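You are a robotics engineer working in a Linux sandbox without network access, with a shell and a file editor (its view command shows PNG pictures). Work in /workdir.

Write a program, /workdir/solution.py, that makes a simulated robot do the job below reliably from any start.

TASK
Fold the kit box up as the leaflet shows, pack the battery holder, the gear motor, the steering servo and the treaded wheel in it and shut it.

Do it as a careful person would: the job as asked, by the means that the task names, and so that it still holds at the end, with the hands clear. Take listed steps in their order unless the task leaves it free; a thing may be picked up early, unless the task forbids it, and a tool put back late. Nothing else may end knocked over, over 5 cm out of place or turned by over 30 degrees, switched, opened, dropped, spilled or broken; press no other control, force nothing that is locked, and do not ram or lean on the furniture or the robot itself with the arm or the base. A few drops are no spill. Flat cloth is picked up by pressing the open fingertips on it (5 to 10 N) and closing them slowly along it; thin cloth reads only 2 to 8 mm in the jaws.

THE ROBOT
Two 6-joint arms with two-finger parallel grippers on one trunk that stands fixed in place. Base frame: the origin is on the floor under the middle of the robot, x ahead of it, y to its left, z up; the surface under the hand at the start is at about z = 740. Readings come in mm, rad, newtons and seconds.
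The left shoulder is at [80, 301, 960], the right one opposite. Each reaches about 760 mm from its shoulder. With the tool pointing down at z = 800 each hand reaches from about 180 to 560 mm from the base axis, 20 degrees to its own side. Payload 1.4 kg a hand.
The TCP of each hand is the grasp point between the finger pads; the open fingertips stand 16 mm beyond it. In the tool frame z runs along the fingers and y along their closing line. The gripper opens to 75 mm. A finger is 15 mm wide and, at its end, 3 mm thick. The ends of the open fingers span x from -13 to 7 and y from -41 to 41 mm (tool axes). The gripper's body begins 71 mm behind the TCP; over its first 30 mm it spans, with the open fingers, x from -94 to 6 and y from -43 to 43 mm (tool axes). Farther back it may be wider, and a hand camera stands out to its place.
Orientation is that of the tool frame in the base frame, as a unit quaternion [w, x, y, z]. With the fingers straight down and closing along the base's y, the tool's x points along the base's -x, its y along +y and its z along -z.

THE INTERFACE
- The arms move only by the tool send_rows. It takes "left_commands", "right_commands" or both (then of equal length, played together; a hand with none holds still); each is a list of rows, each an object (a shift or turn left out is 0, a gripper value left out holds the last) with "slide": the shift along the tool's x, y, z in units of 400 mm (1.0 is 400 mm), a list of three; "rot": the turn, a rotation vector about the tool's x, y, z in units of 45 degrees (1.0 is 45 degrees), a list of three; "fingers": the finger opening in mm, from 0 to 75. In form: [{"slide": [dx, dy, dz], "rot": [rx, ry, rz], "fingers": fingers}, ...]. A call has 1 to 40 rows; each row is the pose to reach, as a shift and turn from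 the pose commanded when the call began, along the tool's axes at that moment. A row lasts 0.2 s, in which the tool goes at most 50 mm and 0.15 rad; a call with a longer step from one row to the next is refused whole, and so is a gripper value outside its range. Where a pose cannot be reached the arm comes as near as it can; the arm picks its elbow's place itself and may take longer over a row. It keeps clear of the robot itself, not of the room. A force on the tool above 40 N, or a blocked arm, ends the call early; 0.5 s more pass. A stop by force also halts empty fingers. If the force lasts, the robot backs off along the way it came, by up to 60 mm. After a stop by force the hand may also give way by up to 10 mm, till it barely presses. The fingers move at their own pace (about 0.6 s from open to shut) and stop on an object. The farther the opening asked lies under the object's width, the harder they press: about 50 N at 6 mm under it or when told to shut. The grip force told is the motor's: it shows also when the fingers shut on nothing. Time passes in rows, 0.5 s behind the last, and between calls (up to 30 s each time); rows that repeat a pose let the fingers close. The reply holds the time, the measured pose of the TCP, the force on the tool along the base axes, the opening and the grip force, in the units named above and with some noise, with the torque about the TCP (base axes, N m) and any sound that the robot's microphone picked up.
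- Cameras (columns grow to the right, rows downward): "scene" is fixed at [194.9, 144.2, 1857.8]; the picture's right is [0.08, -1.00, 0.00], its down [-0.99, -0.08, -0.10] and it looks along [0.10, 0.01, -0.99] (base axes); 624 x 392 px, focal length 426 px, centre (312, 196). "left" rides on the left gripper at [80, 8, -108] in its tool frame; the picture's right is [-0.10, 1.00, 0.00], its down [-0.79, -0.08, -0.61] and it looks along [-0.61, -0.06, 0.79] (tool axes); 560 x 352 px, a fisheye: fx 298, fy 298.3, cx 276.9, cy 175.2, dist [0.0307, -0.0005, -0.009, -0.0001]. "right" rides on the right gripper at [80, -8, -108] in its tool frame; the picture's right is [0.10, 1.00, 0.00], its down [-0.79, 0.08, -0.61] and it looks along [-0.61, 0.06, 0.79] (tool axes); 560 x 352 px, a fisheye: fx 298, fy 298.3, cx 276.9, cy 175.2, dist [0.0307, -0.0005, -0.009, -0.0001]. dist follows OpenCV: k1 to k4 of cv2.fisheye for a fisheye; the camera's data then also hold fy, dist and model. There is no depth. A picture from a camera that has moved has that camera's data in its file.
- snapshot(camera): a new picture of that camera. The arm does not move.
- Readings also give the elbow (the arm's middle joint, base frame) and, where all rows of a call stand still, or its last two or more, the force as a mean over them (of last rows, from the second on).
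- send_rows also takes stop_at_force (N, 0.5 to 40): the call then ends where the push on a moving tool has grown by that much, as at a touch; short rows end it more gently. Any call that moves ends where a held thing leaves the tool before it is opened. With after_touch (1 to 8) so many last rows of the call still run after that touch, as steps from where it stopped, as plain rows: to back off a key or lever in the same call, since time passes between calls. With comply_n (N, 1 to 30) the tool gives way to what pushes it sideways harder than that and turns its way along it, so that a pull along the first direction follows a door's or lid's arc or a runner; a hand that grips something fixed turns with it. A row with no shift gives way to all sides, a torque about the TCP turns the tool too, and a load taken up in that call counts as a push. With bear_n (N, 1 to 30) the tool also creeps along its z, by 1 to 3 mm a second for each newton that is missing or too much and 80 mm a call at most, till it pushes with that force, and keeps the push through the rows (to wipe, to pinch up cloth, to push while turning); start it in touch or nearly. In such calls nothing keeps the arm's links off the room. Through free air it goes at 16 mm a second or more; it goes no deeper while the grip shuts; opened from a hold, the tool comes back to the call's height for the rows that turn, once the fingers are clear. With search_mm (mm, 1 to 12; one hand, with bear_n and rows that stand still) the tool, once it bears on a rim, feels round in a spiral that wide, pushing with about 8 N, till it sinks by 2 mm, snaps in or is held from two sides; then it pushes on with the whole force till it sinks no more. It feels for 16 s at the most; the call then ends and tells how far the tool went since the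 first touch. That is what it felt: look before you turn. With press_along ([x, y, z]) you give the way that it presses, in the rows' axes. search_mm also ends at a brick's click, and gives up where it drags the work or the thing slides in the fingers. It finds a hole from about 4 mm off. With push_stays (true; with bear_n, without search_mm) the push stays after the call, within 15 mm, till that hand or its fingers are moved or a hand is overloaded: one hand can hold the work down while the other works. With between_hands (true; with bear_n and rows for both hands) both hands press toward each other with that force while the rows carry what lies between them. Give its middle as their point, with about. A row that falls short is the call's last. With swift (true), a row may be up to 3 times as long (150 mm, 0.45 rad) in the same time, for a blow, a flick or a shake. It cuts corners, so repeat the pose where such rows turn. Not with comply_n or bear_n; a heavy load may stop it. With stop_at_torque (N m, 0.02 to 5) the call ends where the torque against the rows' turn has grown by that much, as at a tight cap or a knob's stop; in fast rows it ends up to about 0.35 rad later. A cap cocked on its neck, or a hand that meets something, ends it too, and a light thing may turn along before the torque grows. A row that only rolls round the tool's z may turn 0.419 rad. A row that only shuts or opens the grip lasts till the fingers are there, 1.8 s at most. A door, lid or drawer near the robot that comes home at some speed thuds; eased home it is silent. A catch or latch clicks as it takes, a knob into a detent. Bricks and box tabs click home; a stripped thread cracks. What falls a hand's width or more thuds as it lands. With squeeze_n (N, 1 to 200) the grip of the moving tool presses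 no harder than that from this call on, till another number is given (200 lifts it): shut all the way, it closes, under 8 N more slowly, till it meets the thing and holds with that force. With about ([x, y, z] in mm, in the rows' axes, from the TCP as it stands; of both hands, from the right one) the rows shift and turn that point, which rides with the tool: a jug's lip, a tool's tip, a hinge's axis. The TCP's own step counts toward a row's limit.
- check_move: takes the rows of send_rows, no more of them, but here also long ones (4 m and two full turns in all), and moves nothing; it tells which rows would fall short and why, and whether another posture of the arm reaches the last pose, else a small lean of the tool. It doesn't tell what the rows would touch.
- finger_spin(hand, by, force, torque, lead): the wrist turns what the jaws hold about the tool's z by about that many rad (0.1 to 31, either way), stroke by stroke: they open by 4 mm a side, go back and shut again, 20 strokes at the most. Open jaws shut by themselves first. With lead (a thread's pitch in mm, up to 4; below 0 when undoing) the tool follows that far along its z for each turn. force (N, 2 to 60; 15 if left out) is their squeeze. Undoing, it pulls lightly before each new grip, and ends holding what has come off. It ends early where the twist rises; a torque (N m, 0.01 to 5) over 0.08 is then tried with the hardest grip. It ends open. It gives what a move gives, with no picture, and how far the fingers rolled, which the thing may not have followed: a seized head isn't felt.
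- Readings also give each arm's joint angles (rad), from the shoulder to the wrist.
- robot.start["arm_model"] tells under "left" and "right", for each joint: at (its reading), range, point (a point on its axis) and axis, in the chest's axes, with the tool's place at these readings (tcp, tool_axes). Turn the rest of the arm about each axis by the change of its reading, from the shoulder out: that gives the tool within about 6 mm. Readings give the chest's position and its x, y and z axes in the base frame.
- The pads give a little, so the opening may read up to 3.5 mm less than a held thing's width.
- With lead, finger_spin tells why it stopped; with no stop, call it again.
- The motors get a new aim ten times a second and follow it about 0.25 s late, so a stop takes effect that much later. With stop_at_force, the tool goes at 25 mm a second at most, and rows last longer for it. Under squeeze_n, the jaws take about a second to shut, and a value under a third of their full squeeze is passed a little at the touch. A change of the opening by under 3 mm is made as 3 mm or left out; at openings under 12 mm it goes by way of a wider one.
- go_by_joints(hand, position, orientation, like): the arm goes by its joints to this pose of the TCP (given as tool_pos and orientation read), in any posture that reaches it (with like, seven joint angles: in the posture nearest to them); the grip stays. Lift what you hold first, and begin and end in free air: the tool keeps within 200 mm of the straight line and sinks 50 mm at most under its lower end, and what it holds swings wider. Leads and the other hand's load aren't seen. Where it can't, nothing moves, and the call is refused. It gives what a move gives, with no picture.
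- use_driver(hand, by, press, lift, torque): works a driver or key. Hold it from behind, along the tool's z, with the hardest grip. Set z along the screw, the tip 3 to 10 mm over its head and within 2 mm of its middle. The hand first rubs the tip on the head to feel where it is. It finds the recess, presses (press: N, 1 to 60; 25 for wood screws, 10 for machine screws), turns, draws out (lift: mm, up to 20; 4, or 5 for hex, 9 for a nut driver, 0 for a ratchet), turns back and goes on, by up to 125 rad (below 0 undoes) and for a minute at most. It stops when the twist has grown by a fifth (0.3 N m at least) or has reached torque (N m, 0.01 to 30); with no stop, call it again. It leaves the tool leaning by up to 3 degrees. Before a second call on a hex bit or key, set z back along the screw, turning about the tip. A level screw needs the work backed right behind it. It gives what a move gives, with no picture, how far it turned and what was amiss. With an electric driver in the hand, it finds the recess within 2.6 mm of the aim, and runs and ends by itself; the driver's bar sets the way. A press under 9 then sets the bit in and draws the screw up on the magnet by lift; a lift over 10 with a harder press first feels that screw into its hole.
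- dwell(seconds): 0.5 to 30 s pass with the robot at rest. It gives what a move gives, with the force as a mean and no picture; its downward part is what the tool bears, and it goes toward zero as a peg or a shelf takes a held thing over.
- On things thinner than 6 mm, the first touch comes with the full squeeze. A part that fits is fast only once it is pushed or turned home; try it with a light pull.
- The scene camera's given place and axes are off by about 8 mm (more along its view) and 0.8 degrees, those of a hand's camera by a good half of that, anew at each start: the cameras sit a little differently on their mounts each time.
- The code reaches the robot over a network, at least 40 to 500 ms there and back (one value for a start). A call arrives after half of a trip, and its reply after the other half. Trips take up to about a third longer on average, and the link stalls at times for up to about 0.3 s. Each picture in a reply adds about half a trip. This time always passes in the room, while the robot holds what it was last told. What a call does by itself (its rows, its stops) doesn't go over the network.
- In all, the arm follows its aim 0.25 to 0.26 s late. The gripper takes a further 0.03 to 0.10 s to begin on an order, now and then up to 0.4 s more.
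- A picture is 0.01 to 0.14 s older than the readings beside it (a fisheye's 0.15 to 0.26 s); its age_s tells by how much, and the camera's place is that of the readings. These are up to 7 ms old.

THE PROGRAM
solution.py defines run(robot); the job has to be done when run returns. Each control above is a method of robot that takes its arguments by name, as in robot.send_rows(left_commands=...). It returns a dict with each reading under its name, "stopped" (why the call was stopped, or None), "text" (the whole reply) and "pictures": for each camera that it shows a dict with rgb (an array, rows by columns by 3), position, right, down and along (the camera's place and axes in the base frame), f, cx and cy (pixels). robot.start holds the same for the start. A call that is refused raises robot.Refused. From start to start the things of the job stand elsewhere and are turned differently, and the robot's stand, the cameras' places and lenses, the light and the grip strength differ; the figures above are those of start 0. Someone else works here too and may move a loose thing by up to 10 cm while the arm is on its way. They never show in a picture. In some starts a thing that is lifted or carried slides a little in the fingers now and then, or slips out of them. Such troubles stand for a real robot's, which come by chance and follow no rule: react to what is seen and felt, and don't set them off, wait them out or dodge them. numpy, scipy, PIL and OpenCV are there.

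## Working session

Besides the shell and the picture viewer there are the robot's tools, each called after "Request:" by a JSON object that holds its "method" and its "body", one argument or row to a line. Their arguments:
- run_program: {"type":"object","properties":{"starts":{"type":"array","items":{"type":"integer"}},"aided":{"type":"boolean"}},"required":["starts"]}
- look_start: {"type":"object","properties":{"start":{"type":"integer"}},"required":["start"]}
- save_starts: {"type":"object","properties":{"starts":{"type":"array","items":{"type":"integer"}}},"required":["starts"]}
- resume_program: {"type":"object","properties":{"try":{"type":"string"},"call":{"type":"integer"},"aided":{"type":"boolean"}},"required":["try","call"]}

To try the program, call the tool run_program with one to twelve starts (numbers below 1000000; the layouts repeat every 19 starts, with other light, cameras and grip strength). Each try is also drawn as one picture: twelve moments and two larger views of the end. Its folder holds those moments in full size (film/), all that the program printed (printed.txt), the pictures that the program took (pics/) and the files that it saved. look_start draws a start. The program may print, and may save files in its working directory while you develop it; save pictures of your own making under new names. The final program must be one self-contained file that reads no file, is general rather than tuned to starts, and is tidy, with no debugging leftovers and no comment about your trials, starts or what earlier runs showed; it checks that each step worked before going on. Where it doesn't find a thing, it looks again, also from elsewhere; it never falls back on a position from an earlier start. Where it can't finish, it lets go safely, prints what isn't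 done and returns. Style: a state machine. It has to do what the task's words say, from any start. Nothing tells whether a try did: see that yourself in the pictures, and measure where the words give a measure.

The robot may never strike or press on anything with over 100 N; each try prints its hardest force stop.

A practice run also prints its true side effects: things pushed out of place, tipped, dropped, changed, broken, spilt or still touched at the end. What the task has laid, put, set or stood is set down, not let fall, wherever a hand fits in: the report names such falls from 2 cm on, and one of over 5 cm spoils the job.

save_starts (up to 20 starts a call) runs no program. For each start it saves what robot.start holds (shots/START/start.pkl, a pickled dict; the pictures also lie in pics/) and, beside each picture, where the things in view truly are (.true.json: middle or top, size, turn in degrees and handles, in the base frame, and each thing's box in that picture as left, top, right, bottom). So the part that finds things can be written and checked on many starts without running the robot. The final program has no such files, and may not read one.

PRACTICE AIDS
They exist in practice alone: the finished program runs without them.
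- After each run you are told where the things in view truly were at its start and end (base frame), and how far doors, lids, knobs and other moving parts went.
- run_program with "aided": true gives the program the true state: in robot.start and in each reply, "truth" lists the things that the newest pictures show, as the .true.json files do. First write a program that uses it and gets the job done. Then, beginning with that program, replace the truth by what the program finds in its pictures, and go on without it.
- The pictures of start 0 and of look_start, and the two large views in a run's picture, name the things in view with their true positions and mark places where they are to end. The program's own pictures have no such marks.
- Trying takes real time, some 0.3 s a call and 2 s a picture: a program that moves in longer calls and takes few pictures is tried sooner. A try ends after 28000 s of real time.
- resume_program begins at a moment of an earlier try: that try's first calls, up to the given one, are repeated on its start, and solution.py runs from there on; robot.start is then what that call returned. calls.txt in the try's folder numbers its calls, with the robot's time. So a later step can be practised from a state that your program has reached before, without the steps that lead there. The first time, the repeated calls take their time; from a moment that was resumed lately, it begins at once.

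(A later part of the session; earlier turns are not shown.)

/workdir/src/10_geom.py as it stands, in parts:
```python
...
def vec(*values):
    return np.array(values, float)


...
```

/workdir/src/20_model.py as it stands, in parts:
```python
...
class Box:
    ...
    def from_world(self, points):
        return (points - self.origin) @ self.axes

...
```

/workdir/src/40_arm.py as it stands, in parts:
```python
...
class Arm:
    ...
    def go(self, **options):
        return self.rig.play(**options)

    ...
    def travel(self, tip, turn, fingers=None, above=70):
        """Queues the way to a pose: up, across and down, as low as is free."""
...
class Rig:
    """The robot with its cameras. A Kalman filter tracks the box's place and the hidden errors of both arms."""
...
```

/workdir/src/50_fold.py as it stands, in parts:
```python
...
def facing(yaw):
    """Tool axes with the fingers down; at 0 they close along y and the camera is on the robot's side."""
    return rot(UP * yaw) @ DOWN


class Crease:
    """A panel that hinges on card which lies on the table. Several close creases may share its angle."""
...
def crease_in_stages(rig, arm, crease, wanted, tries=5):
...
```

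```bash
cd /workdir && cat src/30_vision.py src/40_arm.py
```

```text
# ---------------------------------------------------------------- seeing

def sample(image, uv):
    uv = uv.astype('f4').reshape(len(uv), -1, 2)
    return cv2.remap(image, uv[..., 0], uv[..., 1], cv2.INTER_LINEAR, borderMode=cv2.BORDER_REPLICATE)


class View:
    """A picture with its camera; p and R place the camera in whatever frame the caller works in."""

    def __init__(self, pic):
        self.rgb = np.asarray(pic['rgb'])
        self.p = np.array(pic['position'], float)
        u, _, v = np.linalg.svd(np.array([pic['right'], pic['down'], pic['along']]).T)
        self.R = u @ v
        self.f = np.array([pic['f'], pic.get('fy', pic['f'])])
        self.c = np.array([pic['cx'], pic['cy']])
        self.k = pic.get('dist')
        self.hidden = np.ones(self.rgb.shape[:2], 'u1')
        self.hidden[3:-3, 3:-3] = 0

    def project(self, points):
        ray = (points - self.p) @ self.R
        if self.k is None:
            return ray[..., :2] / np.maximum(ray[..., 2:], 1) * self.f + self.c
        r = norm(ray[..., :2]) + 1e-9
        t = np.minimum(np.arctan2(r, ray[..., 2]), 1.5)
        d = t * np.polyval([*self.k[::-1], 1], t * t)
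        return ray[..., :2] * (d / r)[..., None] * self.f + self.c

    def hide(self, corners, margin=4):
        """Marks the pixels that a convex body covers."""
        corners = np.array(corners, float)
        dense = np.vstack([(corners[:, None] * a + corners * (1 - a)).reshape(-1, 3) for a in (.25, .5)])
        dense = dense[(dense - self.p) @ self.R[:, 2] > 5]
        if len(dense) > 2:
            hull = cv2.convexHull(self.project(dense).round().astype('i4'))
            cv2.fillConvexPoly(self.hidden, hull, 1)
            cv2.polylines(self.hidden, [hull], True, 1, 2 * margin)

    @cached_property
    def solid(self):
        """0 in narrow dark gaps such as the floor's slots, 1 elsewhere."""
        red = cv2.GaussianBlur(self.rgb[..., 0].astype('f4'), (0, 0), .6) + 5
        return np.clip((red / cv2.morphologyEx(red, cv2.MORPH_CLOSE, np.ones((23, 23))) - .5) / .4, 0, 1)

    @cached_property
    def card(self):
        """How much each pixel looks like brown card rather than the grey table, 0 to 1."""
        rgb = cv2.GaussianBlur(self.rgb.astype('f4'), (0, 0), .7)
        warmth = (rgb[..., 0] - rgb[..., 2]) / (rgb.sum(2) + 20)
        seen = warmth[self.hidden == 0]
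        low, high = -.02, .18
        for _ in range(4):
            mid = (low + high) / 2
            low, high = np.median(np.r_[seen[seen < mid], low]), np.median(np.r_[seen[seen >= mid], high])
            if high - low < .09:
                low, high = (high - .16, high) if mid > .08 else (low, low + .16)
        warm = np.clip((warmth - low) / (high - low), 0, 1)
        lit = np.percentile(np.r_[rgb[..., 0][(warm > .5) & (self.hidden == 0)], 100], 70)
        return (warm * np.clip(rgb[..., 0] / lit * 6 - .8, 0, 1)).astype('f4')

    def normals(self, place, points, outward):
        """Outward normals, in the picture, of edges through these points."""
        mid = self.project(place(points))
        along = self.project(place(points + np.cross(UP, outward))) - mid
        normal = along[:, ::-1] * [1, -1] / (norm(along)[:, None] + 1e-9)
        return normal * np.sign(((self.project(place(points + outward)) - mid) * normal).sum(1))[:, None]

    def outline(self, angles, with_slots):
        """The edges of the box model that show well: its rim against the background, and the slots."""
        normal = self.normals(lambda points: folded(angles, points), RIM, RIM_OUT)
        faces = [folded(angles, RIM + UP * z) for z in (-1.5, 1.5)]
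        lower, upper = pixels = [self.project(face) for face in faces]
        on_top = ((upper - lower) * normal).sum(1, keepdims=True) > 0
        uv = np.where(on_top, upper, lower)
        mask, cover = np.zeros_like(self.hidden), self.hidden.copy()
        for i in range(len(NAMES)):
            for face in pixels:
                for image in (mask, cover) if faces[1][RIM_PANEL == i, 2].max() > 10 else (mask,):
                    cv2.fillPoly(image, [(face[RIM_PANEL == i] * 8).round().astype('i4')], 1, shift=3)
        beyond = uv[:, None] + normal[:, None] * np.array([2, 4, 7])[:, None]
        ok = RIM_OUT.any(1) & ~sample(mask, beyond).any(1) & ~sample(self.hidden, uv).any(1)
        slots = SLOT_RIM + 1.5 * UP
        shown = SLOT_OUT.any(1) & ~sample(cover, self.project(slots)).any(1) & (norm(slots - self.p) < 260) & with_slots
        flat = np.vstack([(RIM + np.where(on_top, 1.5, -1.5) * UP)[ok], slots[shown]])
        normal = np.vstack([normal[ok], self.normals(np.array, slots, SLOT_OUT)[shown]])
        owner = np.r_[RIM_PANEL[ok], np.zeros(shown.sum(), int)]
        return flat, owner, normal, np.arange(len(flat)) >= ok.sum(), mask


EDGE_BIAS = .3      # pixels by which blur makes the card look smaller
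Fit = namedtuple('Fit', 'p R move spread angles doubt agreeing share mismatch')


def fit_box(view, angles, doubt, pivot, prior, reach, first_move):
    """Moves the camera (in the box frame) and the doubted creases till the model's outline lies on the card's.

    A move is a shift and a turn about the pivot; prior is its covariance; reach is how many pixels to search.
    """
    angles, free = dict(angles), list(doubt)
    p0, R0, a0 = view.p, view.R, np.array([angles[n] for n in free])
    stiffness = np.linalg.inv(block_diag(prior, *[d * d for d in doubt.values()]))
    x = np.r_[first_move, np.zeros(len(free))]

    def place(x):
        Q = rot(x[3:6])
        view.p, view.R = pivot + Q @ (p0 - pivot) + x[:3], Q @ R0
        angles.update(zip(free, a0 + x[6:]))

    def misfit(x):
        place(x)
        return ((view.project(folded(angles, flat, owner)) - target) * normal).sum(1)

    for width in [w for w in (40, 32, 24, 16, 10, 8, 6, 4, 3) if w <= reach]:
        flat, owner, normal, is_slot, mask = view.outline(angles, width <= 10)
        if len(flat) < 15:
            return Fit(p0, R0, x[:6], prior, angles, doubt, 0, 0., np.inf)
        uv = view.project(folded(angles, flat, owner))
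        offsets = np.arange(-width, width + .1, .5)
        line = uv[:, None] + normal[:, None] * offsets[:, None]
        gap = normal[:, None] * (1 + width / 12)
        drop = np.where(is_slot[:, None], *[sample(image, line - gap) - sample(image, line + gap)
                                            for image in (view.solid, view.card)]) * (1 - sample(view.hidden, line))
        best = (drop - np.abs(offsets) * .2 / width).argmax(1)
        near = np.maximum(drop - .15, 1e-6) * (np.abs(offsets - offsets[best, None]) <= 2)
        target = uv + normal * ((near * offsets).sum(1) / near.sum(1) + EDGE_BIAS)[:, None]
        found = drop.max(1) > .3
        e = misfit(x)
        J = np.array([(misfit(x + d * .05) - e) / .05 for d in np.eye(len(x))]).T
        dx = np.zeros(len(x))
        for scale in (1, .5, .3, .2, .2):
            w = found / (1 + ((e + J @ dx) / (width * scale)) ** 2) / max(1.5, width * scale) ** 2
            spread = np.linalg.inv(J.T * w @ J + stiffness)
            dx = -spread @ (J.T * w @ e + stiffness @ x)
        x = x + dx
    good = found & (np.abs(misfit(x)) < 1.5)
    mismatch = np.count_nonzero(((view.card > .5) != mask) & (view.hidden == 0))
    doubt = dict(zip(free, np.maximum(np.sqrt(np.diag(spread))[6:], 2)))
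    return Fit(view.p, view.R, x[:6], spread[:6, :6], angles, doubt, int(good.sum()), good.mean(), mismatch)


def find_fingertip(grey, guess):
    """Pixel of the apex of the dark finger that points up near the guess."""
    k = 4
    corner = np.maximum(guess.round().astype(int) - 40, 0)
    patch = cv2.resize(grey[corner[1]:corner[1] + 100, corner[0]:corner[0] + 80], None, fx=k, fy=k,
                       interpolation=cv2.INTER_CUBIC)
    level = (np.median(patch[:25 * k]) + np.percentile(patch[-10 * k:], 15)) / 2
    for _ in range(2):
        labels = cv2.connectedComponents((patch < level).astype('u1'))[1]
        rows, cols = np.nonzero(labels == np.bincount(labels[-1], minlength=2)[1:].argmax() + 1)
        if not len(rows) or not 5 * k <= rows.min() < 90 * k:
            return None
        top = rows.min()
        mid = cols[rows < top + 2 * k].mean()
        level = (np.median(patch[top - 5 * k:top - 2 * k, int(mid)]) + patch[top + 5 * k, int(mid)]) / 2
    return corner + np.array([mid + .5, top]) / k - .5


def fit_mount(view, opening):
    """Shift (mm) and turn (degrees) of a hand camera, given in the tool frame, that put the fingertips right."""
    tips = np.array([[6.5, s * (opening / 2 + 1.3), 15] for s in (-1, 1)])
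    grey = cv2.GaussianBlur(view.rgb.astype('f4').mean(2), (0, 0), .6)
    seen = [find_fingertip(grey, uv) for uv in view.project(tips)]
    if any(uv is None for uv in seen):
        return None
    p0, R0 = view.p, view.R

    def misfit(x):
        view.p, view.R = p0 + x[:3], rot(x[3:]) @ R0
        return np.r_[(view.project(tips) - seen).ravel() / .4, x[:3] / 4, x[3:] / .4]

    result = least_squares(misfit, np.zeros(6))
    view.p, view.R = p0, R0
    return result.x if result.cost < 11 else None


def hand_bodies(opening):
    """Corners of the fingers and the gripper's body in the tool frame."""
    finger = [(7, 0, 16), (7, 3, 16), (-4, 0, 16), (-4, 3, 16), (-41, 0, -16), (-41, 11, -16), (-60, 0, -30),
              (7, 0, -58), (7, 24, -58), (-60, 26, -58), (-60, 0, -58)]
    body = [(x, y, z) for x, z in ((-96, -38), (6, -66), (6, -100), (-96, -100)) for y in (-60, 60)]
    return [np.array([(x, s * (y + opening / 2), z) for x, y, z in finger]) for s in (-1, 1)] + [np.array(body)]


# ---------------------------------------------------------------- moving

JOINTS = [0, 1, 3, 4, 5, 6]
STIFFNESS = vec(80, 80, 80, 10, 10, 10) * 1000      # N mm per rad
FRICTION_LAG = np.radians([.25, .6, .4, .3, .4, .3])
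USUAL_POSTURE = vec(.6, .8, 1.6, .75, 1.57, 0)
FINGERTIPS = vec(1, 0, 16)
OPEN = 75
# Balls round the hand (x, y, z, radius in the tool frame); the first four ride on the fingers.
HAND_BALLS = np.array([[1, 2, 10, 6], [1, -2, 10, 6], [-10, 6, -42, 19], [-10, -6, -42, 19],
                       [-70, 30, -80, 22], [-70, -30, -80, 22], [-10, 28, -90, 22], [-10, -28, -90, 22],
                       [95, 0, -112, 22], [37, 0, -111, 12], [-46, 0, -132, 35.]])
BALL_SPREAD = np.outer([.5, -.5, .5, -.5] + [0] * 7, Y)
RADII = np.r_[HAND_BALLS[:, 3], 48, 59, 35, 35]     # with the wrist and the forearm
PLATE_FRONT, PLATE_HEIGHT = 160, 810                # the plate that both arms stand on

Row = namedtuple('Row', 'aim lag command load fingers')


class Chain:
    """Kinematics of one arm."""

    def __init__(self, model, chest):
        self.home, self.limits = np.array(model['at'])[JOINTS], np.array(model['range'])[JOINTS]
        self.points, axes = np.array(model['point'])[JOINTS] + chest, np.array(model['axis'])[JOINTS]
        self.axes = axes / norm(axes)[:, None]
        self.tcp, self.tool = np.array(model['tcp']) + chest, nearest_rotation(model['tool_axes'])

    def forward(self, q):
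        """Place and axes of the tool, then a point and the axis of each joint."""
        R, t, points, axes = np.eye(3), np.zeros(3), [], []
        for point, axis, angle in zip(self.points, self.axes, np.degrees(q - self.home)):
            points.append(R @ point + t)
            axes.append(R @ axis)
            Q = rot(axis * angle)
            t, R = t + R @ (point - Q @ point), R @ Q
        return R @ self.tcp + t, R @ self.tool, np.array(points), np.array(axes)

    def jacobian(self, q, point=None):
        p, _, points, axes = self.forward(q)
        return np.vstack([np.cross(axes, (p if point is None else point) - points).T, axes.T])

    def margin(self, q):
        return min((q - self.limits[:, 0]).min(), (self.limits[:, 1] - q).min())

    def inverse(self, p, R, q):
        scale = np.repeat([1 / 200, 1], 3)
        for _ in range(40):
            p1, R1, points, axes = self.forward(q)
            miss = np.r_[p - p1, np.radians(unrot(R @ R1.T))] * scale
            if miss @ miss < 1e-8:
                return q
            J = np.vstack([np.cross(axes, p1 - points).T, axes.T]) * scale[:, None]
            dq = np.linalg.solve(J.T @ J + 1e-4 * np.eye(6), J.T @ miss)
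            q = q + dq * min(1, .4 / np.abs(dq).max())
        raise NoWay('a pose is out of reach')


class Arm:
    """Plans rows for one soft arm. They lead the aim by the joints' friction and by the load that is wanted."""

    def __init__(self, rig, name, start):
        self.rig, self.box, self.name = rig, rig.box, name
        self.chain = Chain(start['arm_model'][name], np.array(start['chest position']))
        self.assume(np.zeros(9))
        self.read(start)
        self.commanded = self.reading
        self.sent = Row(self.q, np.zeros(6), self.q, np.zeros(6), OPEN)
        self.rows = []
        self.sag, self.friction = np.zeros(6), FRICTION_LAG
        self.point = FINGERTIPS
        view, (p, R) = View(start['pictures'][name]), self.reading
        self.mount = R.T @ (view.p - p), R.T @ view.R
        self.mount_fits = []

    def assume(self, errors):
        """Sets the hidden errors: an offset for each joint (degrees) and the tool's shift in the usual posture."""
        self.errors, self.joint_error, self.twist = errors, np.radians(errors[:6]), np.eye(3)
        self.shift = errors[6:] - self.chain.jacobian(USUAL_POSTURE)[:3] @ self.joint_error

    def read(self, reply):
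        w, x, y, z = reply[self.name + '_orientation']
        self.reading = np.array(reply[self.name + '_tool_pos']), Rotation.from_quat([x, y, z, w]).as_matrix()
        self.q = self.chain.inverse(*self.reading, np.array(reply[self.name + '_joint angles'])[JOINTS])
        self.opening = reply[self.name + '_opening']

    @property
    def other(self):
        return next(arm for arm in self.rig.arms if arm is not self)

    @property
    def last(self):
        return self.rows[-1] if self.rows else self.sent

    def world_pose(self, q):
        """Where the tool truly is at these joint readings."""
        p, R = self.chain.forward(q + self.joint_error)[:2]
        return p + self.shift, self.twist @ R

    def pose(self, q=None):
        """The working point and the tool's axes in the box frame, as measured or at the given joint readings."""
        p, R = self.world_pose(self.q if q is None else q)
        turn = self.box.axes.T @ R * [1, self.box.mirror, 1]
        return self.box.from_world(p) + turn @ self.point, turn

    @property
    def tip(self):
        return self.pose()[0]

    @property
    def aim(self):
        return self.pose(self.last.aim)[0]

    def solve(self, tip, turn, near=None):
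        """Joint readings that bring the working point to a pose in the box frame."""
        p = self.box.to_world(tip - turn @ self.point) - self.shift
        R = self.twist.T @ self.box.axes @ turn * [1, self.box.mirror, 1]
        if near is None:
            bearing = np.arctan2(*(p - self.chain.points[0])[1::-1])
            roll = (bearing - np.arctan2(-R[1, 0], -R[0, 0]) + np.pi) % (2 * np.pi) - np.pi
            near = np.r_[bearing * self.chain.axes[0, 2], USUAL_POSTURE[1:5], roll * self.chain.axes[0, 2]]
        q = self.chain.inverse(p, R, near + self.joint_error) - self.joint_error
        if self.chain.margin(q) < .02:
            raise NoWay('a pose is beyond the joints of the %s arm' % self.name)
        return q

    def balls(self, q, fingers=0):
        p, R, joints, _ = self.chain.forward(q)
        forearm = [joints[3] + (joints[2] - joints[3]) * share for share in (0, .25, .5)]
        return np.vstack([p + (HAND_BALLS[:, :3] + BALL_SPREAD * fingers) @ R.T, joints[4], *forearm])

    def clearance(self, row):
        """Room between this arm and the rest of the robot, the less of what is aimed at and what is commanded."""
        gaps, other = [], self.other.last
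        for q, other_q in (row.aim, other.aim), (row.command, other.command):
            mine, theirs = self.balls(q, row.fingers), self.other.balls(other_q, other.fingers)
            plate = np.maximum([mine[:, 0] - PLATE_FRONT, abs(mine[:, 2] - PLATE_HEIGHT) - 20], 0)
            gaps += [(norm(mine[:, None] - theirs) - RADII[:, None] - RADII).min(), (norm(plate.T) - RADII).min()]
        return min(gaps)

    def add(self, aim, load, fingers):
        """Queues one row, or as many as the limits of a row ask for."""
        last = self.last
        p, R = self.chain.forward(aim)[:2]
        lag = np.clip(last.lag + (aim - last.aim) * 4 / FRICTION_LAG, -1, 1)
        give = load @ self.chain.jacobian(aim, p + R @ (self.point * [1, self.box.mirror, 1])) / STIFFNESS
        command = np.clip(aim + lag * self.friction + self.sag + give, *(self.chain.limits + [.01, -.01]).T)
        row = Row(aim, lag, command, load, fingers)
        room = self.clearance(row)
        if room < 0 and room < self.clearance(last):
            raise NoWay('the %s arm would meet the robot' % self.name)
        (p0, R0), (p1, R1) = self.chain.forward(last.command)[:2], self.chain.forward(command)[:2]
        count = int(max(norm(p1 - p0) / 45, norm(unrot(R1 @ R0.T)) / 7.7)) + 1
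        for share in np.arange(1, count + 1) / count:
            self.rows.append(row._replace(command=last.command + (command - last.command) * share))

    def to(self, tip=None, turn=None, push=NOTHING, torque=NOTHING, fingers=None, step=30):
        """Queues a straight move, during which the load on the working point changes to the one given."""
        first = self.last
        tip0, turn0 = self.pose(first.aim)
        shift = NOTHING if tip is None else tip - tip0
        swing = NOTHING if turn is None else unrot(turn @ turn0.T)
        load = np.r_[self.box.axes @ push, self.box.axes @ torque * self.box.mirror] - first.load
        spread = 0 if fingers is None else fingers - first.fingers
        count = max(norm(shift) / step, norm(shift) / 42 + norm(swing) / 6.3 + norm(load / [4, 4, 8, 1e3, 1e3, 1e3]))
        count = max(1, int(np.ceil(count - 1e-3)))
        for share in np.arange(1, count + 1) / count:
            aim = self.solve(tip0 + shift * share, rot(swing * share) @ turn0, self.last.aim)
            self.add(aim, first.load + load * share, first.fingers + spread * share)
        return self

    def by(self, shift, **how):
        return self.to(self.aim + shift, **how)

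    def wait(self, rows, fingers=None):
        self.rows += [self.last if fingers is None else self.last._replace(fingers=fingers)] * rows
        return self

    def go(self, **options):
        return self.rig.play(**options)

    def sweep(self, goal, fingers):
        """Queues a move by the joints, which has to stay clear of the table and the box."""
        start = self.last.aim
        card = self.box.to_world(folded(self.box.angles))
        for share in steps(0, 1, min(1, 32 / (norm(self.balls(goal) - self.balls(start)).max() + 1))):
            q = start + (goal - start) * share
            balls = self.balls(q + self.joint_error, fingers) + self.shift
            if min(np.r_[norm(balls[:, None] - card).min(1) - RADII, balls[:, 2] - RADII - self.box.origin[2] - 22]) < 12:
                raise NoWay('the %s hand would brush the box' % self.name)
            self.add(q, np.zeros(6), fingers)

    def travel(self, tip, turn, fingers=None, above=70):
        """Queues the way to a pose: up, across and down, as low as is free."""
        fingers = self.last.fingers if fingers is None else fingers
        start, kept = self.aim, list(self.rows)
        for height in range(above, 280, 35):
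            try:
                if start[2] < height:
                    self.to(vec(*start[:2], height))
                self.sweep(self.solve(vec(*tip[:2], max(height, tip[2])), turn), fingers)
                return self.to(tip)
            except NoWay as why:
                self.rows, failure = list(kept), why
        raise failure

    def anchor(self):
        """Takes the fingers to be at their aim: under load the joint readings drift though the fingertips stay."""
        (p, R), (p1, R1) = self.world_pose(self.q), self.world_pose(self.sent.aim)
        self.shift, self.twist = self.shift + p1 - p, R1 @ R.T @ self.twist
        self.sent = self.sent._replace(aim=self.q)

    def arrive(self):
        """Plays the queue, which ends in free air, and learns from the miss how the joints sag and stick."""
        if self.rows:
            self.wait(1).go()
            miss = np.clip(self.sent.aim - self.q, -.01, .01) * (abs(self.sent.lag) > .9)
            self.sag, self.friction = self.sag + miss * .25, np.maximum(self.friction + miss * self.sent.lag * .25, 0)
        return self

    def settle(self, within=1.8):
        """Arrives, and goes again while the hand is off to one side."""
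        for _ in range(3):
            goal = self.arrive().sent
            if norm((self.tip - self.aim)[:2]) < within:
                break
            self.sent = goal._replace(aim=self.q)
            self.add(goal.aim, goal.load, goal.fingers)
        return self


class Rig:
    """The robot with its cameras. A Kalman filter tracks the box's place and the hidden errors of both arms."""

    def __init__(self, robot):
        self.robot, self.box = robot, Box()
        self.arms = [Arm(self, name, robot.start) for name in ('left', 'right')]
        self.spread = np.diag(np.r_[15, 15, 1.5, 2, [.7, 1, 1.5, 3, 1.5, 1.5, 6, 6, 4] * 2] ** 2.)

    def play(self, **options):
        """Sends the queued rows of both arms together."""
        reply = None
        while any(arm.rows for arm in self.arms):
            count = min(40, max(len(arm.rows) for arm in self.arms))
            call, ends = {}, []
            for arm in (arm for arm in self.arms if arm.rows):
                rows, arm.rows = (arm.rows + [arm.last] * count)[:count], arm.rows[count:]
                (p0, R0), poses = arm.commanded, [arm.chain.forward(row.command)[:2] for row in rows]
                call[arm.name + '_commands'] = [
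                    dict(slide=(R0.T @ (p - p0) / 400).tolist(), rot=(unrot(R0.T @ R) / 45).tolist(),
                         fingers=float(np.clip(row.fingers, 0, OPEN))) for row, (p, R) in zip(rows, poses)]
                ends.append((arm, rows[-1], poses[-1]))
            reply = self.robot.send_rows(**call, **options)
            for arm, arm.sent, arm.commanded in ends:
                arm.read(reply)
            if reply['stopped'] or 'out of reach' in reply['text'] or 'would meet' in reply['text']:
                for arm, _, _ in ends:
                    arm.rows, arm.commanded = [], arm.reading
                    arm.sent = Row(arm.q, np.zeros(6), arm.q, np.zeros(6), arm.sent.fingers)
                raise Trouble('a move was cut short')
        return reply

    def hand_view(self, arm):
        """A new picture from a hand, placed in the box frame, with both arms masked."""
        arm.arrive().assume(arm.errors)
        view = View(self.robot.snapshot(camera=arm.name)['pictures'][arm.name])
        view.p, view.R = arm.mount
        if arm.opening > OPEN - 2 and len(arm.mount_fits) < 9:
            fix = fit_mount(view, OPEN)
            arm.mount_fits += [] if fix is None else [fix]
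        fix = np.median(arm.mount_fits or [np.zeros(6)], 0)
        view.p, view.R = view.mount = view.p + fix[:3], rot(fix[3:]) @ view.R
        for body in hand_bodies(arm.opening):
            view.hide(body)
        p, R = arm.world_pose(arm.q)
        view.p, view.R = p + R @ view.p, R @ view.R
        p, R = arm.other.world_pose(arm.other.q)
        for body in hand_bodies(arm.other.opening):
            view.hide(p + body @ R.T, 8)
        for centre, radius in zip(arm.other.balls(arm.other.q)[8:], RADII[8:]):
            view.hide(centre + np.vstack([np.eye(3), -np.eye(3)]) * radius * 1.3, 8)
        view.p, view.R = self.box.from_world(view.p), self.box.axes.T @ view.R
        return view

    def stirred(self, shift=6., turn=2.):
        """Notes that the box may have been pushed by about this much."""
        self.spread[[0, 1, 3], [0, 1, 3]] += vec(shift, shift, turn) ** 2

    def sensitivity(self, arm):
        """How the tool's pose in the box frame depends on the filter's state."""
        box, J = self.box, arm.chain.jacobian(arm.q)
        H, first = np.zeros((6, 22)), 4 + 9 * self.arms.index(arm)
        H[:3, :3] = -np.eye(3)
        H[:, 3] = -np.r_[np.radians(np.cross(UP, arm.world_pose(arm.q)[0] - box.origin)), UP]
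        H[:, first:first + 6] = np.vstack([np.radians(J - arm.chain.jacobian(USUAL_POSTURE))[:3], J[3:]])
        H[:3, first + 6:first + 9] = np.eye(3)
        return block_diag(box.axes, box.axes * box.mirror).T @ H

    def look(self, arm, *guesses):
        """Measures the box from a hand. Guesses are other crease angles that it may have."""
        view = self.hand_view(arm)
        box, H, camera = self.box, self.sensitivity(arm), (view.p, view.R)
        pivot = box.from_world(arm.world_pose(arm.q)[0])
        wide = np.diag([25, 25, 0, 0, 0, 12])[[0, 1, 2, 5]]
        for reach, moves in ((24, np.zeros((1, 6))), (40, np.vstack([wide, -wide]))):
            prior = H @ self.spread @ H.T + np.diag(np.repeat([2., .6], 3) ** 2)
            fits = []
            for guess, move in product(({}, *guesses), moves):
                view.p, view.R = camera
                fits.append(fit_box(view, {**box.angles, **guess}, box.doubt, pivot, prior, reach, move))
            fit = min(fits, key=lambda f: f.mismatch)
            if fit.share > .7:
                break
            self.stirred(20, 8)
        self.seen = view, fit
        if fit.share < .5 or fit.agreeing < 25:
            raise Trouble('the box does not look as it should')
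        view.p, view.R, box.angles, box.doubt = fit.p, fit.R, fit.angles, fit.doubt
        gain = self.spread @ H.T @ np.linalg.inv(prior)
        change, self.spread = gain @ fit.move, self.spread - gain @ (prior - fit.spread) @ gain.T
        box.origin, box.yaw = box.origin + change[:3], box.yaw + change[3]
        for each, errors in zip(self.arms, change[4:].reshape(2, 9)):
            each.assume(each.errors + errors)
        (p, R), seen = arm.world_pose(arm.q), box.axes @ fit.R @ view.mount[1].T
        arm.shift, arm.twist = arm.shift + box.to_world(fit.p) - seen @ view.mount[0] - p, seen @ R.T
        return view
```

```bash
cd /workdir && cat src/50_fold.py dev/log.py dev/e2.py dev/dry.py b.sh o.sh p.sh dev/feas.py dev/lib.py dev/mo.py
```

```text
# ---------------------------------------------------------------- creasing

def facing(yaw):
    """Tool axes with the fingers down; at 0 they close along y and the camera is on the robot's side."""
    return rot(UP * yaw) @ DOWN


class Crease:
    """A panel that hinges on card which lies on the table. Several close creases may share its angle."""

    def __init__(self, box, names, at, out, length, yaw):
        self.box, self.names, self.length, self.turn = box, names, length, facing(yaw)
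        self.hinge, self.out, self.axis = vec(*at, 1.5), out, np.cross(out, UP)

    @property
    def angle(self):
        return sum(self.box.angles[name] for name in self.names)

    def shared(self, angle):
        return dict.fromkeys(self.names, angle / len(self.names))

    def ray(self, angle):
        return self.out * cosd(angle) + UP * sind(angle)

    def edge(self, angle, radius=None):
        """A point of the panel's outer face."""
        return self.hinge + (radius or self.length) * self.ray(angle) + 1.5 * self.ray(angle - 90)


class Pinch:
    """Bends a panel with one hand: one finger stands on the card and holds it down, the other draws the edge in."""

    MAX_TILT, NARROWEST = 40, 34

    def __init__(self, arm, crease):
        self.arm, self.crease = arm, crease
        self.start = max(crease.angle, 0)
        edge = crease.edge(self.start)
        self.depth = min(20 if self.start < 45 else 12, edge[2] - min(3, edge[2] / 3))
        self.first_tilt = np.degrees(np.arcsin((edge[2] - self.depth - 3) / OPEN))
        reach = crease.ray(self.first_tilt) * (OPEN - 5)
        self.foot = (self.finger(self.start, self.first_tilt) - reach) * [1, 1, 0] + 3 * UP

    def finger(self, angle, tilt):
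        """Place of the drawing fingertip."""
        return self.crease.edge(angle) + self.crease.ray(max(tilt - 90, angle - 180)) * self.depth

    def shape(self, angle):
        """Tilt and opening of the hand when the panel stands at this angle."""
        crease = self.crease
        span = crease.edge(angle) - self.foot
        tilt = min(atand(span[2], span @ crease.out) - np.degrees(np.arcsin(min(1, self.depth / norm(span)))),
                   self.MAX_TILT)
        normal = crease.ray(max(tilt, angle - 90))
        return tilt, span @ normal / (crease.ray(tilt) @ normal)

    def pose(self, tilt, opening, lift=0):
        crease = self.crease
        return self.foot + crease.ray(tilt) * opening / 2 + UP * lift, rot(crease.axis * tilt) @ crease.turn

    def lean(self, tilt, opening, carried=0., draw=0., **how):
        """Queues a move with the hand pressing down; carried is the part of that which the drawing finger bears."""
        crease, press = self.crease, 24 + tilt / 8
        torque = crease.axis * ((press / 2 - carried) * opening * cosd(tilt))
        return self.arm.to(*self.pose(tilt, opening), -press * UP - draw * crease.out, torque, **how)

    def hover(self):
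        return self.pose(self.first_tilt, OPEN, self.depth + 18)

    def survey(self):
        """A pose from which the camera, swung outward, sees how high the edge stands."""
        crease = self.crease
        tip = crease.hinge + crease.out * (crease.length - 20) + UP * (crease.edge(self.start)[2] + 25)
        return tip, rot(np.cross(crease.turn[:, 0], crease.out) * 30) @ crease.turn

    def stand(self):
        arm = self.arm
        arm.to(*self.hover()).to(*self.pose(self.first_tilt, OPEN, 8), step=12).settle().by(-8 * UP, step=4)
        self.lean(self.first_tilt, OPEN, 6 if self.depth < 6 else 0).go()
        arm.anchor()

    def let_go(self, tilt):
        self.arm.wait(1, fingers=self.arm.opening)
        self.lean(tilt, OPEN, fingers=OPEN, step=5).go()
        self.arm.to().by(UP * (25 + OPEN / 2 * sind(tilt)), turn=self.crease.turn).go()

    def roll(self, end, squeeze):
        """Squeezes the edge and rolls the hand over its standing finger."""
        self.stand()
        self.lean(self.first_tilt, OPEN, 6 if self.depth < 6 else 0, 4).wait(1, fingers=0).go(squeeze_n=squeeze)
        for angle in steps(self.start, end, 5):
            tilt, opening = self.shape(angle)
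            self.lean(tilt, opening, -min(5, (angle - self.start) / 2), 6 - tilt / 10)
        self.arm.go(squeeze_n=squeeze)
        self.let_go(tilt)

    def flatten(self, end):
        """Draws a steep panel past upright, then presses it over toward the card that it hinges on."""
        crease, path = self.crease, []
        for angle in steps(self.start, end, 7):
            tilt = self.shape(min(angle, 100))[0]
            finger = self.finger(angle, tilt)
            opening = max(self.NARROWEST, (finger[2] - 3) / sind(tilt))
            tilt = np.degrees(np.arcsin((finger[2] - 3) / opening))
            path.append((angle, finger - crease.ray(tilt) * opening, tilt, opening))
        self.stand()
        for angle, self.foot, tilt, opening in path + [way for way in path[::-1] if way[0] > 130]:
            self.lean(tilt, opening, np.interp(angle, [80, 125], [-4, 24]), np.interp(angle, [130, 165], [3, 0]),
                      fingers=opening - 2)
            if angle == end or DEV.get('slow') and int(angle / 7) % 3 == 0:
                self.arm.go(squeeze_n=25)
        self.lean(tilt, opening)
        self.let_go(tilt)


def crease_in_stages(rig, arm, crease, wanted, tries=5):
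    box = rig.box
    arm.point = FINGERTIPS
    guesses = []
    for _ in range(tries + 1):
        arm.travel(*Pinch(arm, crease).survey(), fingers=OPEN)
        rig.look(arm, *guesses)
        checkpoint(rig, crease.names)
        before = crease.angle
        if before > wanted or _ == tries:
            return
        pinch = Pinch(arm, crease)
        end = 56 if before < 10 else 130 if before < 45 else 180
        if before < 45:
            pinch.roll(end, 13 if before < 25 else 18)
        else:
            pinch.flatten(end)
        after = sprung_back(end / len(crease.names)) * len(crease.names)
        box.expect(crease.shared(after), 12)
        guesses = [crease.shared(before), crease.shared((before + after) / 2)]
        rig.stirred()



# ======== DEV ONLY
import pickle, sys, traceback, base64, zlib, io
np.set_printoptions(suppress=True, precision=1, linewidth=170)
OUT = open('out.txt', 'w'); TRUE = {}; SHOWN = {}; DEV = dict(n=0, look=0)
def say(*a): print(*a, file=OUT, flush=True)
def ints(v): return ','.join('%.0f' % x for x in np.ravel(v)).replace('-0,', '0,')
TN = {'left side': 'side-', 'right side': 'side+', 'left front ear': 'front ear-', 'right front ear': 'front ear+', 'left back ear': 'back ear-', 'right back ear': 'back ear+', 'front wall': 'front', 'wall top': 'top', 'inner wall': 'inner', 'back wall': 'back', 'lid': 'lid', 'lid flap': 'flap', 'left lid wing': 'wing-', 'right lid wing': 'wing+'}
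def short(n): return n.replace('front ear', 'fe').replace('back ear', 'be').replace('side', 's').replace('wing', 'w')
def note_truth(r):
    T = r.get('truth', [])
    for t in T:
        if t['name'] == 'kit box': TRUE['box'] = np.array([*t['centre'], t['yaw'], t['tilt']])
    for t in T:
        if 'now' in t:
            n = TN[t['name'][8:]]
            if abs(TRUE.get('box', [0] * 4)[3]) > 90: n = n.translate(str.maketrans('+-', '-+'))
            TRUE[n] = np.array([t['now']])
        elif not t['name'].startswith('kit'): TRUE[t['name'].split()[1]] = np.array([*t['centre'], t['yaw'], t['tilt']])
def changes():
    o = []
    for k, v in TRUE.items():
        if np.abs(v - SHOWN.get(k, 0)).max() > 1.6: SHOWN[k] = v; o.append(short(k) + '=' + ints(v))
    return ' '.join(sorted(o))
def caller():
    f = sys._getframe(2)
    while f.f_code.co_name in ('go', 'play', 'hand_view', 'look', 'dlook', 'dplay', 'settle', 'arrive'): f = f.f_back
    return f.f_code.co_name
class Proxy:
    def __init__(s, r): s.r = r; s.start = r.start; s.Refused = r.Refused; note_truth(r.start)
    def __getattr__(s, n):
        def f(**k):
            r = getattr(s.r, n)(**k); DEV['n'] += 1; note_truth(r); DEV['reply'] = r
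            if n != 'snapshot':
                extra = [l for l in r['text'].split('\n') if l and not l.startswith(('left_', 'right_', 'chest', 'time')) and 'allow a turn' not in l]
                if extra or r.get('stopped'): say('   !', n, str(extra)[:200])
            return r
        return f
_play, _look = Rig.play, Rig.look
def dplay(rig, **k):
    arms = [a for a in rig.arms if a.rows]
    try: return _play(rig, **k)
    finally:
        c = changes()
        for a in arms:
            tip, R = a.pose(); t0, R0 = a.pose(a.sent.aim); p, Q = a.chain.forward(a.q)[:2]
            J = a.chain.jacobian(a.q, p + Q @ a.point)[:3].T / STIFFNESS[:, None]
            F = rig.box.axes.T @ np.linalg.lstsq(J / FRICTION_LAG[:, None], (a.sent.command - a.q - a.sent.lag * a.friction - a.sag) / FRICTION_LAG, rcond=None)[0]
            say('%s%d' % ('*' if c else '#', DEV['n']), a.name[0], caller(), ints(t0), 'e' + ints(tip - t0), 'r' + ints(unrot(R @ R0.T)), 'F' + ints(-rig.box.axes.T @ DEV['reply'][a.name + '_ft_force']), 'o%.0f' % a.opening + ('/%.0f' % DEV['reply'][a.name + '_finger_force']).replace('/0', '').replace('/-0', ''), c); c = ''
def overlay(view, fit, tag):
    im = view.rgb[..., ::-1].copy(); im[view.hidden > 0, 0] = 110; view.p, view.R = fit.p, fit.R
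    for u in view.project(folded(fit.angles, RIM + UP * 1.5)): cv2.circle(im, tuple(np.clip(u * 8, -1e4, 1e4).astype(int).tolist()), 4, (0, 255, 0), -1, shift=3)
    if view.k is not None: im = np.ascontiguousarray(im[::-1, ::-1])
    cv2.imwrite('look%03d%s.png' % (DEV['n'], tag), im)
def dlook(rig, arm, *g, **k):
    arm.arrive(); t0, R0 = arm.pose(); rig.seen = None; big = [n for n, d in rig.box.doubt.items() if d > 4]
    try: return _look(rig, arm, *g, **k)
    finally:
        if rig.seen:
            view, fit = rig.seen; rig.seen = None; overlay(view, fit, arm.name[0]); t, R = arm.pose(); b = rig.box
            say('L%d' % DEV['n'], arm.name[0], caller(), '%d/%.2f/%.0f' % (fit.agreeing, fit.share, fit.mismatch), 'd' + ints(t - t0), 'r' + ints(unrot(R @ R0.T)), 'boxerr' + ints(np.r_[b.origin[:2], b.yaw] - TRUE['box'][[0, 1, 3]]) if 'box' in TRUE else 'box' + ints([*b.origin[:2], b.yaw]),
                *['%s %.0f~%.0f(%s)' % (short(n), fit.angles[n], d, ints(TRUE.get(n, []))) for n, d in fit.doubt.items() if n in big or abs(fit.angles[n] - TRUE.get(n, fit.angles[n])) > 4])
Rig.play, Rig.look = dplay, dlook
class Pk(pickle.Pickler):
    def persistent_id(s, o):
        if isinstance(o, Proxy): return 'robot'
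        if isinstance(o, type) and globals().get(o.__name__) is o and o is not Rotation: return o.__name__
class Upk(pickle.Unpickler):
    def persistent_load(s, i): return DEV['robot'] if i == 'robot' else globals()[i]
def checkpoint(obj, tag):
    f = io.BytesIO(); Pk(f).dump((obj, DEV['n'], dict(SHOWN), dict(TRUE))); open('cp_%03d.txt' % DEV['n'], 'w').write(base64.b64encode(zlib.compress(f.getvalue())).decode()); say('== CP', DEV['n'], tag)
def run(robot):
    DEV['robot'] = robot = Proxy(robot); obj = None
    if RESUME:
        obj, DEV['n'], s, t = Upk(io.BytesIO(zlib.decompress(base64.b64decode(RESUME)))).load(); SHOWN.update(s); TRUE.update({**t, **TRUE})
    else: changes()
    try: main(robot, obj)
    except Exception: say('\n'.join(l for l in traceback.format_exc().split('\n') if '^^' not in l and 'File' not in l)[-500:])
def main(robot, rig):
    if rig is None:
        rig = Rig(robot); rig.box.origin[:2] = TRUE['box'][:2] + [0, 0]; rig.box.yaw = TRUE['box'][3] + 1
    L, R = rig.arms; box = rig.box
    L.travel(box.from_world(vec(260, 380, 920)), facing(0)).go()
    for s, n in ((-1, 'side-'), (1, 'side+')):
        DEV['slow'] = s < 0
        crease_in_stages(rig, R, Crease(box, [n], (86.5 * s, -20), X * s, 47.5, 90), 85, 4)
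# dry run of solution.py with an ideal robot and no vision: finds reach/clash errors without the simulator
import sys,pickle,os,numpy as np,json
from scipy.spatial.transform import Rotation
os.makedirs('/tmp/dry',exist_ok=True);S=sys.argv[1];st=pickle.load(open(f'/workdir/shots/{int(S)%19}/start.pkl','rb'))
st['truth']=json.load(open(f'/workdir/shots/{int(S)%19}/pics/000_scene.true.json'))['things']
src=open('/workdir/solution.py').read();os.chdir('/tmp/dry');G={'__name__':'sol'};exec(compile(src,'solution.py','exec'),G)
N=[0,0,0]
def play(rig,**k):
    N[0]+=1;N[1]+=max(len(a.rows) for a in rig.arms)
    for a in rig.arms:
        if a.rows: a.sent=a.rows[-1];a.rows=[];a.q=a.sent.aim;a.opening=max(0,a.sent.fingers)
    return dict(text='click',stopped=None)
def look(rig,arm,*g,**k): N[2]+=1;rig.play()
G['Rig'].play=play;G['Rig'].look=look;G['DRY']=True
class Rb:
    start=st;Refused=ValueError
    def snapshot(s,**k): return st
G['run'](Rb());print(''.join(l for l in open('out.txt') if not l.startswith('=='))[-700:] or 'dry ok','calls,rows,looks',N)
# b.sh [run cp]: dev build
cd /workdir; cat src/*.py dev/log.py dev/e2.py > solution.py
if [ -n "$1" ]; then echo "RESUME = '$(cat runs/$1*/cp_$(printf %03d $2).txt)'" >> solution.py; else echo "RESUME = None" >> solution.py; fi
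# o.sh [grep-pattern] [run]
cd /workdir; D=$(ls -d runs/${2}* | tail -1); grep -E "${1:-.}" $D/out.txt
# p.sh cols scale names... (of last run)
cd /workdir; D=$(ls -d runs/$RUN* | tail -1); c=$1; s=$2; shift; shift; dev/mo.py b $c $s 0 $(for n in "$@"; do ls $D/$n*.png; done)
exec(open('/workdir/dev/lib.py').read());DEV={}
def checkpoint(*a): pass
def play(rig,**k):
    for a in rig.arms:
        if a.rows: a.sent=a.rows[-1];a.rows=[];a.q=a.sent.aim;a.opening=max(0,a.sent.fingers)
    return dict(text='click',stopped=None)
Rig.play=play;Rig.look=lambda rig,*a,**k:rig.play()
class Rb: start=pickle.load(open('/workdir/shots/4/start.pkl','rb'))
def fresh(x,y,yaw=0,angles={}):
    rig=Rig(Rb);rig.box.origin[:2]=x,y;rig.box.yaw=yaw;rig.box.angles.update(angles)
    for a,s in zip(rig.arms,(1,-1)): a.q=a.solve(rig.box.from_world(vec(270,400*s,900)),facing(-yaw));a.sent=Row(a.q,np.zeros(6),a.q,np.zeros(6),75)
    return rig
def grid(ops,angles={},xs=range(340,441,20),ys=range(-200,51,50),yaw=0):
    print('    ',*[n.ljust(len(ys))[:len(ys)] for n in ops],' y',*ys)
    for x in xs:
        o=[]
        for op in ops.values():
            t=''
            for y in ys:
                try: op(fresh(x,y,yaw,angles));t+='#'
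                except NoWay as e: t+='c' if 'meet' in str(e) else 'b' if 'brush' in str(e) else '.'
            o.append(t)
        print(x,'',*o)
import glob,pickle,time,json,sys
exec(''.join(open(f).read() for f in sorted(glob.glob('/workdir/src/*.py'))).replace('    mismatch = np','    view.dbg = flat[good], target[good], normal[good], is_slot[good]\n    mismatch = np'))
np.set_printoptions(suppress=True,precision=1,linewidth=150)
TP=pickle.load(open('/workdir/dev/trueposes.pkl','rb'))
def q2R(q): return Rotation.from_quat([q[1],q[2],q[3],q[0]]).as_matrix()
#!/usr/bin/env python3
# montage: mo.py out cols scale rot files...
import sys,cv2,numpy as np,os
out,cols,sc,rot=sys.argv[1],int(sys.argv[2]),float(sys.argv[3]),int(sys.argv[4])
ims=[]
for f in sys.argv[5:]:
    im=cv2.imread(f)
    if rot and 'scene' not in f and 'film' not in f: im=np.ascontiguousarray(im[::-1,::-1])
    im=cv2.resize(im,(int(560*sc),int(352*sc)),interpolation=cv2.INTER_CUBIC if sc>1 else cv2.INTER_AREA)
    cv2.putText(im,os.path.basename(f)[:-4],(3,14),0,0.45,(0,255,255),1);ims.append(im)
while len(ims)%cols: ims.append(ims[0]*0)
cv2.imwrite('view/'+out+'.png',np.vstack([np.hstack(ims[i:i+cols]) for i in range(0,len(ims),cols)]))
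```

View /workdir/start0/pics/000_scene.png

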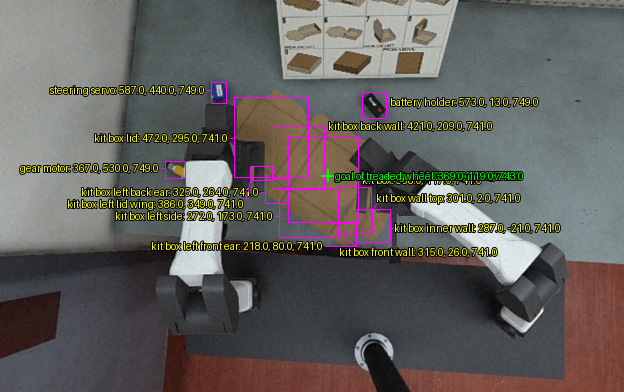

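```bash
cd /workdir && ls view runs pics; python3 -c "
import json
d=json.load(open('shots/4/pics/000_scene.true.json'))
for t in d['things'][:30]: print(str(t)[:330])
"
```

```text
pics:

runs:
002_start0
003_start0
004_start9
005_start9
006_start9
007_start9
008_start9
009_start9
010_start9
011_start9
012_start9
013_start9
014_start9
015_start9
016_start9
017_start9
018_start13
019_start3
020_start3
021_start3
022_start3
023_start3
024_start3
024_start9
025_start3
026_start3
027_start4
028_start4
029_start4
030_start4

view:
a.png
b.png
m0.png
m1.png
m2.png
m3.png
{'name': 'kit box', 'centre': [373.0, -151.0, 741.0], 'size': [173.0, 163.0, 3.0], 'yaw': -11.0, 'tilt': 0, 'foot_top_z': [740.0, 743.0], 'box': [194, 195, 307, 276]}
{'name': 'battery holder', 'centre': [637.0, -412.0, 749.0], 'size': [64.0, 32.0, 18.0], 'yaw': 123.0, 'tilt': 0, 'foot_top_z': [740.0, 758.0], 'box': [423, 240, 462, 266]}
{'name': 'kit box inside', 'top': [373.0, -150.0, 743.0], 'size': [146.0, 126.0], 'yaw': -11.0}
{'name': 'gear motor', 'centre': [601.0, -103.0, 749.0], 'size': [65.0, 22.0, 19.0], 'yaw': 98.0, 'tilt': 0, 'foot_top_z': [740.0, 759.0], 'box': [313, 164, 341, 187]}
{'name': 'steering servo', 'centre': [600.0, 260.0, 749.0], 'size': [54.0, 39.0, 19.0], 'yaw': 34.0, 'tilt': 0, 'foot_top_z': [740.0, 759.0]}
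{'name': 'treaded wheel', 'centre': [394.0, -480.0, 749.0], 'size': [50.0, 50.0, 18.0], 'yaw': -176.0, 'tilt': 0, 'foot_top_z': [740.0, 758.0], 'box': [351, 329, 384, 363]}
{'name': 'kit box left lid wing', 'centre': [314.0, 73.0, 741.0], 'handles': [[303.0, 87.0, 741.0]], 'moves': 'turns', 'axis': [0.19, 0.98, 0.0], 'pivot': [332.0, 67.0, 741.0], 'now': 0.0, 'shut_open': [90.0, 0.0], 'box': [158, 164, 190, 203]}
{'name': 'kit box left back ear', 'centre': [285.0, -27.0, 741.0], 'handles': [[298.0, -9.0, 741.0]], 'moves': 'turns', 'axis': [0.98, -0.19, 0.0], 'pivot': [279.0, -53.0, 741.0], 'now': 0.0, 'shut_open': [90.0, 0.0], 'box': [168, 203, 193, 226]}
{'name': 'kit box lid', 'centre': [412.0, 51.0, 741.0], 'moves': 'turns', 'axis': [0.98, -0.19, 0.0], 'pivot': [398.0, -24.0, 741.0], 'now': 0.0, 'shut_open': [90.0, 0.0], 'box': [173, 149, 264, 203]}
{'name': 'kit box back wall', 'centre': [393.0, -47.0, 741.0], 'moves': 'turns', 'axis': [0.98, -0.19, 0.0], 'pivot': [388.0, -71.0, 741.0], 'now': -0.0, 'shut_open': [90.0, 0.0], 'box': [188, 182, 274, 219]}
{'name': 'kit box left front ear', 'centre': [244.0, -235.0, 741.0], 'handles': [[249.0, -260.0, 741.0]], 'moves': 'turns', 'axis': [-0.98, 0.19, 0.0], 'pivot': [249.0, -207.0, 741.0], 'now': -0.0, 'shut_open': [90.0, 0.0], 'box': [192, 275, 226, 308]}
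{'name': 'kit box wall top', 'centre': [347.0, -282.0, 741.0], 'moves': 'turns', 'axis': [-0.98, 0.19, 0.0], 'pivot': [348.0, -278.0, 741.0], 'now': -0.0, 'shut_open': [90.0, 0.0], 'box': [228, 265, 317, 298]}
{'name': 'kit box front wall', 'centre': [352.0, -255.0, 741.0], 'moves': 'turns', 'axis': [-0.98, 0.19, 0.0], 'pivot': [357.0, -231.0, 741.0], 'now': -0.0, 'shut_open': [90.0, 0.0], 'box': [218, 247, 318, 297]}
{'name': 'kit box inner wall', 'centre': [342.0, -308.0, 741.0], 'handles': [[339.0, -324.0, 741.0]], 'moves': 'turns', 'axis': [-0.98, 0.19, 0.0], 'pivot': [347.0, -285.0, 741.0], 'now': 0.0, 'shut_open': [90.0, 0.0], 'box': [229, 267, 327, 319]}
{'name': 'kit box left side', 'centre': [264.0, -130.0, 741.0], 'moves': 'turns', 'axis': [0.19, 0.98, 0.0], 'pivot': [288.0, -135.0, 741.0], 'now': 0.0, 'shut_open': [90.0, 0.0], 'box': [171, 220, 218, 285]}
{'name': 'kit box lid flap', 'centre': [431.0, 145.0, 741.0], 'handles': [[433.0, 158.0, 741.0]], 'moves': 'turns', 'axis': [0.98, -0.19, 0.0], 'pivot': [427.0, 126.0, 741.0], 'now': 0.0, 'shut_open': [90.0, 0.0], 'box': [175, 145, 230, 162]}
```

```bash
cd /workdir && cat > dev/e2.py <<'E'
def main(robot, rig):
    if rig is None:
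        rig = Rig(robot); rig.box.origin[:2] = TRUE['box'][:2] + [0, 0]; rig.box.yaw = TRUE['box'][3] + 1
    L, R = rig.arms; box = rig.box
    L.travel(box.from_world(vec(260, 380, 920)), facing(0)).go()
    for s, n in ((1, 'side+'), (-1, 'side-')):
        DEV['slow'] = s > 0
        crease_in_stages(rig, R, Crease(box, [n], (86.5 * s, -20), X * s, 47.5, 90), 85, 4)
E
sh b.sh; python3 dev/dry.py 3
```

```text
dry ok calls,rows,looks [52, 430, 8]
```

Request:
{"method": "run_program", "body": {
  "starts": [3],
  "aided": true
}}

```text
start 3: the program ran to its end; ended at 86 s after 40 calls; force stops 0; side effects: none; picture: runs/031_start3/film.png
truly, at the start (base frame, mm): kit box middle [357.0, -132.0, 741.0], turned -9.0 degrees; battery holder middle [438.0, -417.0, 749.0], turned 53.0 degrees; kit box inside top [357.0, -130.0, 743.0], turned -9.0 degrees; gear motor middle [441.0, 262.0, 749.0], turned -70.0 degrees; steering servo middle [284.0, 199.0, 749.0], turned -140.0 degrees; treaded wheel middle [612.0, -343.0, 749.0], turned 178.0 degrees; kit box left lid wing middle [291.0, 91.0, 741.0], turned to 0.0 degrees (shut 90.0, open 0.0); kit box left back ear middle [265.0, -11.0, 741.0], turned to 0.0 degrees (shut 90.0, open 0.0); kit box lid middle [390.0, 72.0, 741.0], turned to 0.0 degrees (shut 90.0, open 0.0); kit box back wall middle [374.0, -27.0, 741.0], turned to -0.0 degrees (shut 90.0, open 0.0); kit box lid flap middle [405.0, 167.0, 741.0], turned to 0.0 degrees (shut 90.0, open 0.0); kit box left side middle [248.0, -114.0, 741.0], turned to 0.0 degrees (shut 90.0, open 0.0); kit box right lid wing middle [489.0, 59.0, 741.0], turned to 0.0 degrees (shut 90.0, open 0.0); kit box right back ear middle [483.0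, -45.0, 741.0], turned to 0.0 degrees (shut 90.0, open 0.0); kit box right side middle [466.0, -149.0, 741.0], turned to 0.0 degrees (shut 90.0, open 0.0); kit box left front ear middle [231.0, -220.0, 741.0], turned to -0.0 degrees (shut 90.0, open 0.0)
truly, at the end (base frame, mm): kit box middle [339.0, -126.0, 742.0], turned -11.0 degrees; battery holder middle [438.0, -417.0, 749.0], turned 53.0 degrees; kit box inside top [339.0, -124.0, 743.0], turned -11.0 degrees; gear motor middle [441.0, 262.0, 749.0], turned -70.0 degrees; steering servo middle [284.0, 199.0, 749.0], turned -140.0 degrees; treaded wheel middle [612.0, -343.0, 749.0], turned 178.0 degrees; kit box left side middle [230.0, -105.0, 742.0], turned to 0.0 degrees (shut 90.0, open 0.0); kit box left front ear middle [211.0, -211.0, 742.0], turned to 0.0 degrees (shut 90.0, open 0.0); kit box left back ear middle [250.0, -2.0, 742.0], turned to 0.0 degrees (shut 90.0, open 0.0); kit box front wall middle [320.0, -230.0, 742.0], turned to 0.0 degrees (shut 90.0, open 0.0); kit box wall top middle [315.0, -257.0, 742.0], turned to 0.0 degrees (shut 90.0, open 0.0); kit box back wall middle [358.0, -22.0, 742.0], turned to -0.0 degrees (shut 90.0, open 0.0); kit box inner wall middle [310.0, -283.0, 742.0], turned to 0.0 degrees (shut 90.0, open 0.0); kit box right side middle [429.0, -142.0, 765.0], turned to 77.4 degrees (shut 90.0, open 0.0); kit box right front ear middle [410.0, -248.0, 765.0], turned to -1.3 degrees (shut 90.0, open 0.0); kit box left lid wing middle [278.0, 99.0, 742.0], turned to 0.0 degrees (shut 90.0, open 0.0)
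truly, parts that move: kit box left lid wing turns from 90 (shut) to 0 (open) degrees: 0 at the start, 0 to 0 on the way, 0 at the end; kit box left back ear turns from 90 (shut) to 0 (open) degrees: 0 at the start, 0 to 0 on the way, 0 at the end; kit box lid turns from 90 (shut) to 0 (open) degrees: 0 at the start, 0 to 0 on the way, 0 at the end; kit box back wall turns from 90 (shut) to 0 (open) degrees: -0 at the start, -0 to 0.1 on the way, -0 at the end; kit box lid flap turns from 90 (shut) to 0 (open) degrees: 0 at the start, 0 to 0 on the way, 0 at the end; kit box left side turns from 90 (shut) to 0 (open) degrees: 0 at the start, 0 to 0 on the way, 0 at the end; kit box right lid wing turns from 90 (shut) to 0 (open) degrees: 0 at the start, 0 to 0 on the way, 0 at the end; kit box right back ear turns from 90 (shut) to 0 (open) degrees: 0 at the start, -7.4 to 0.3 on the way, -1.3 at the end
```

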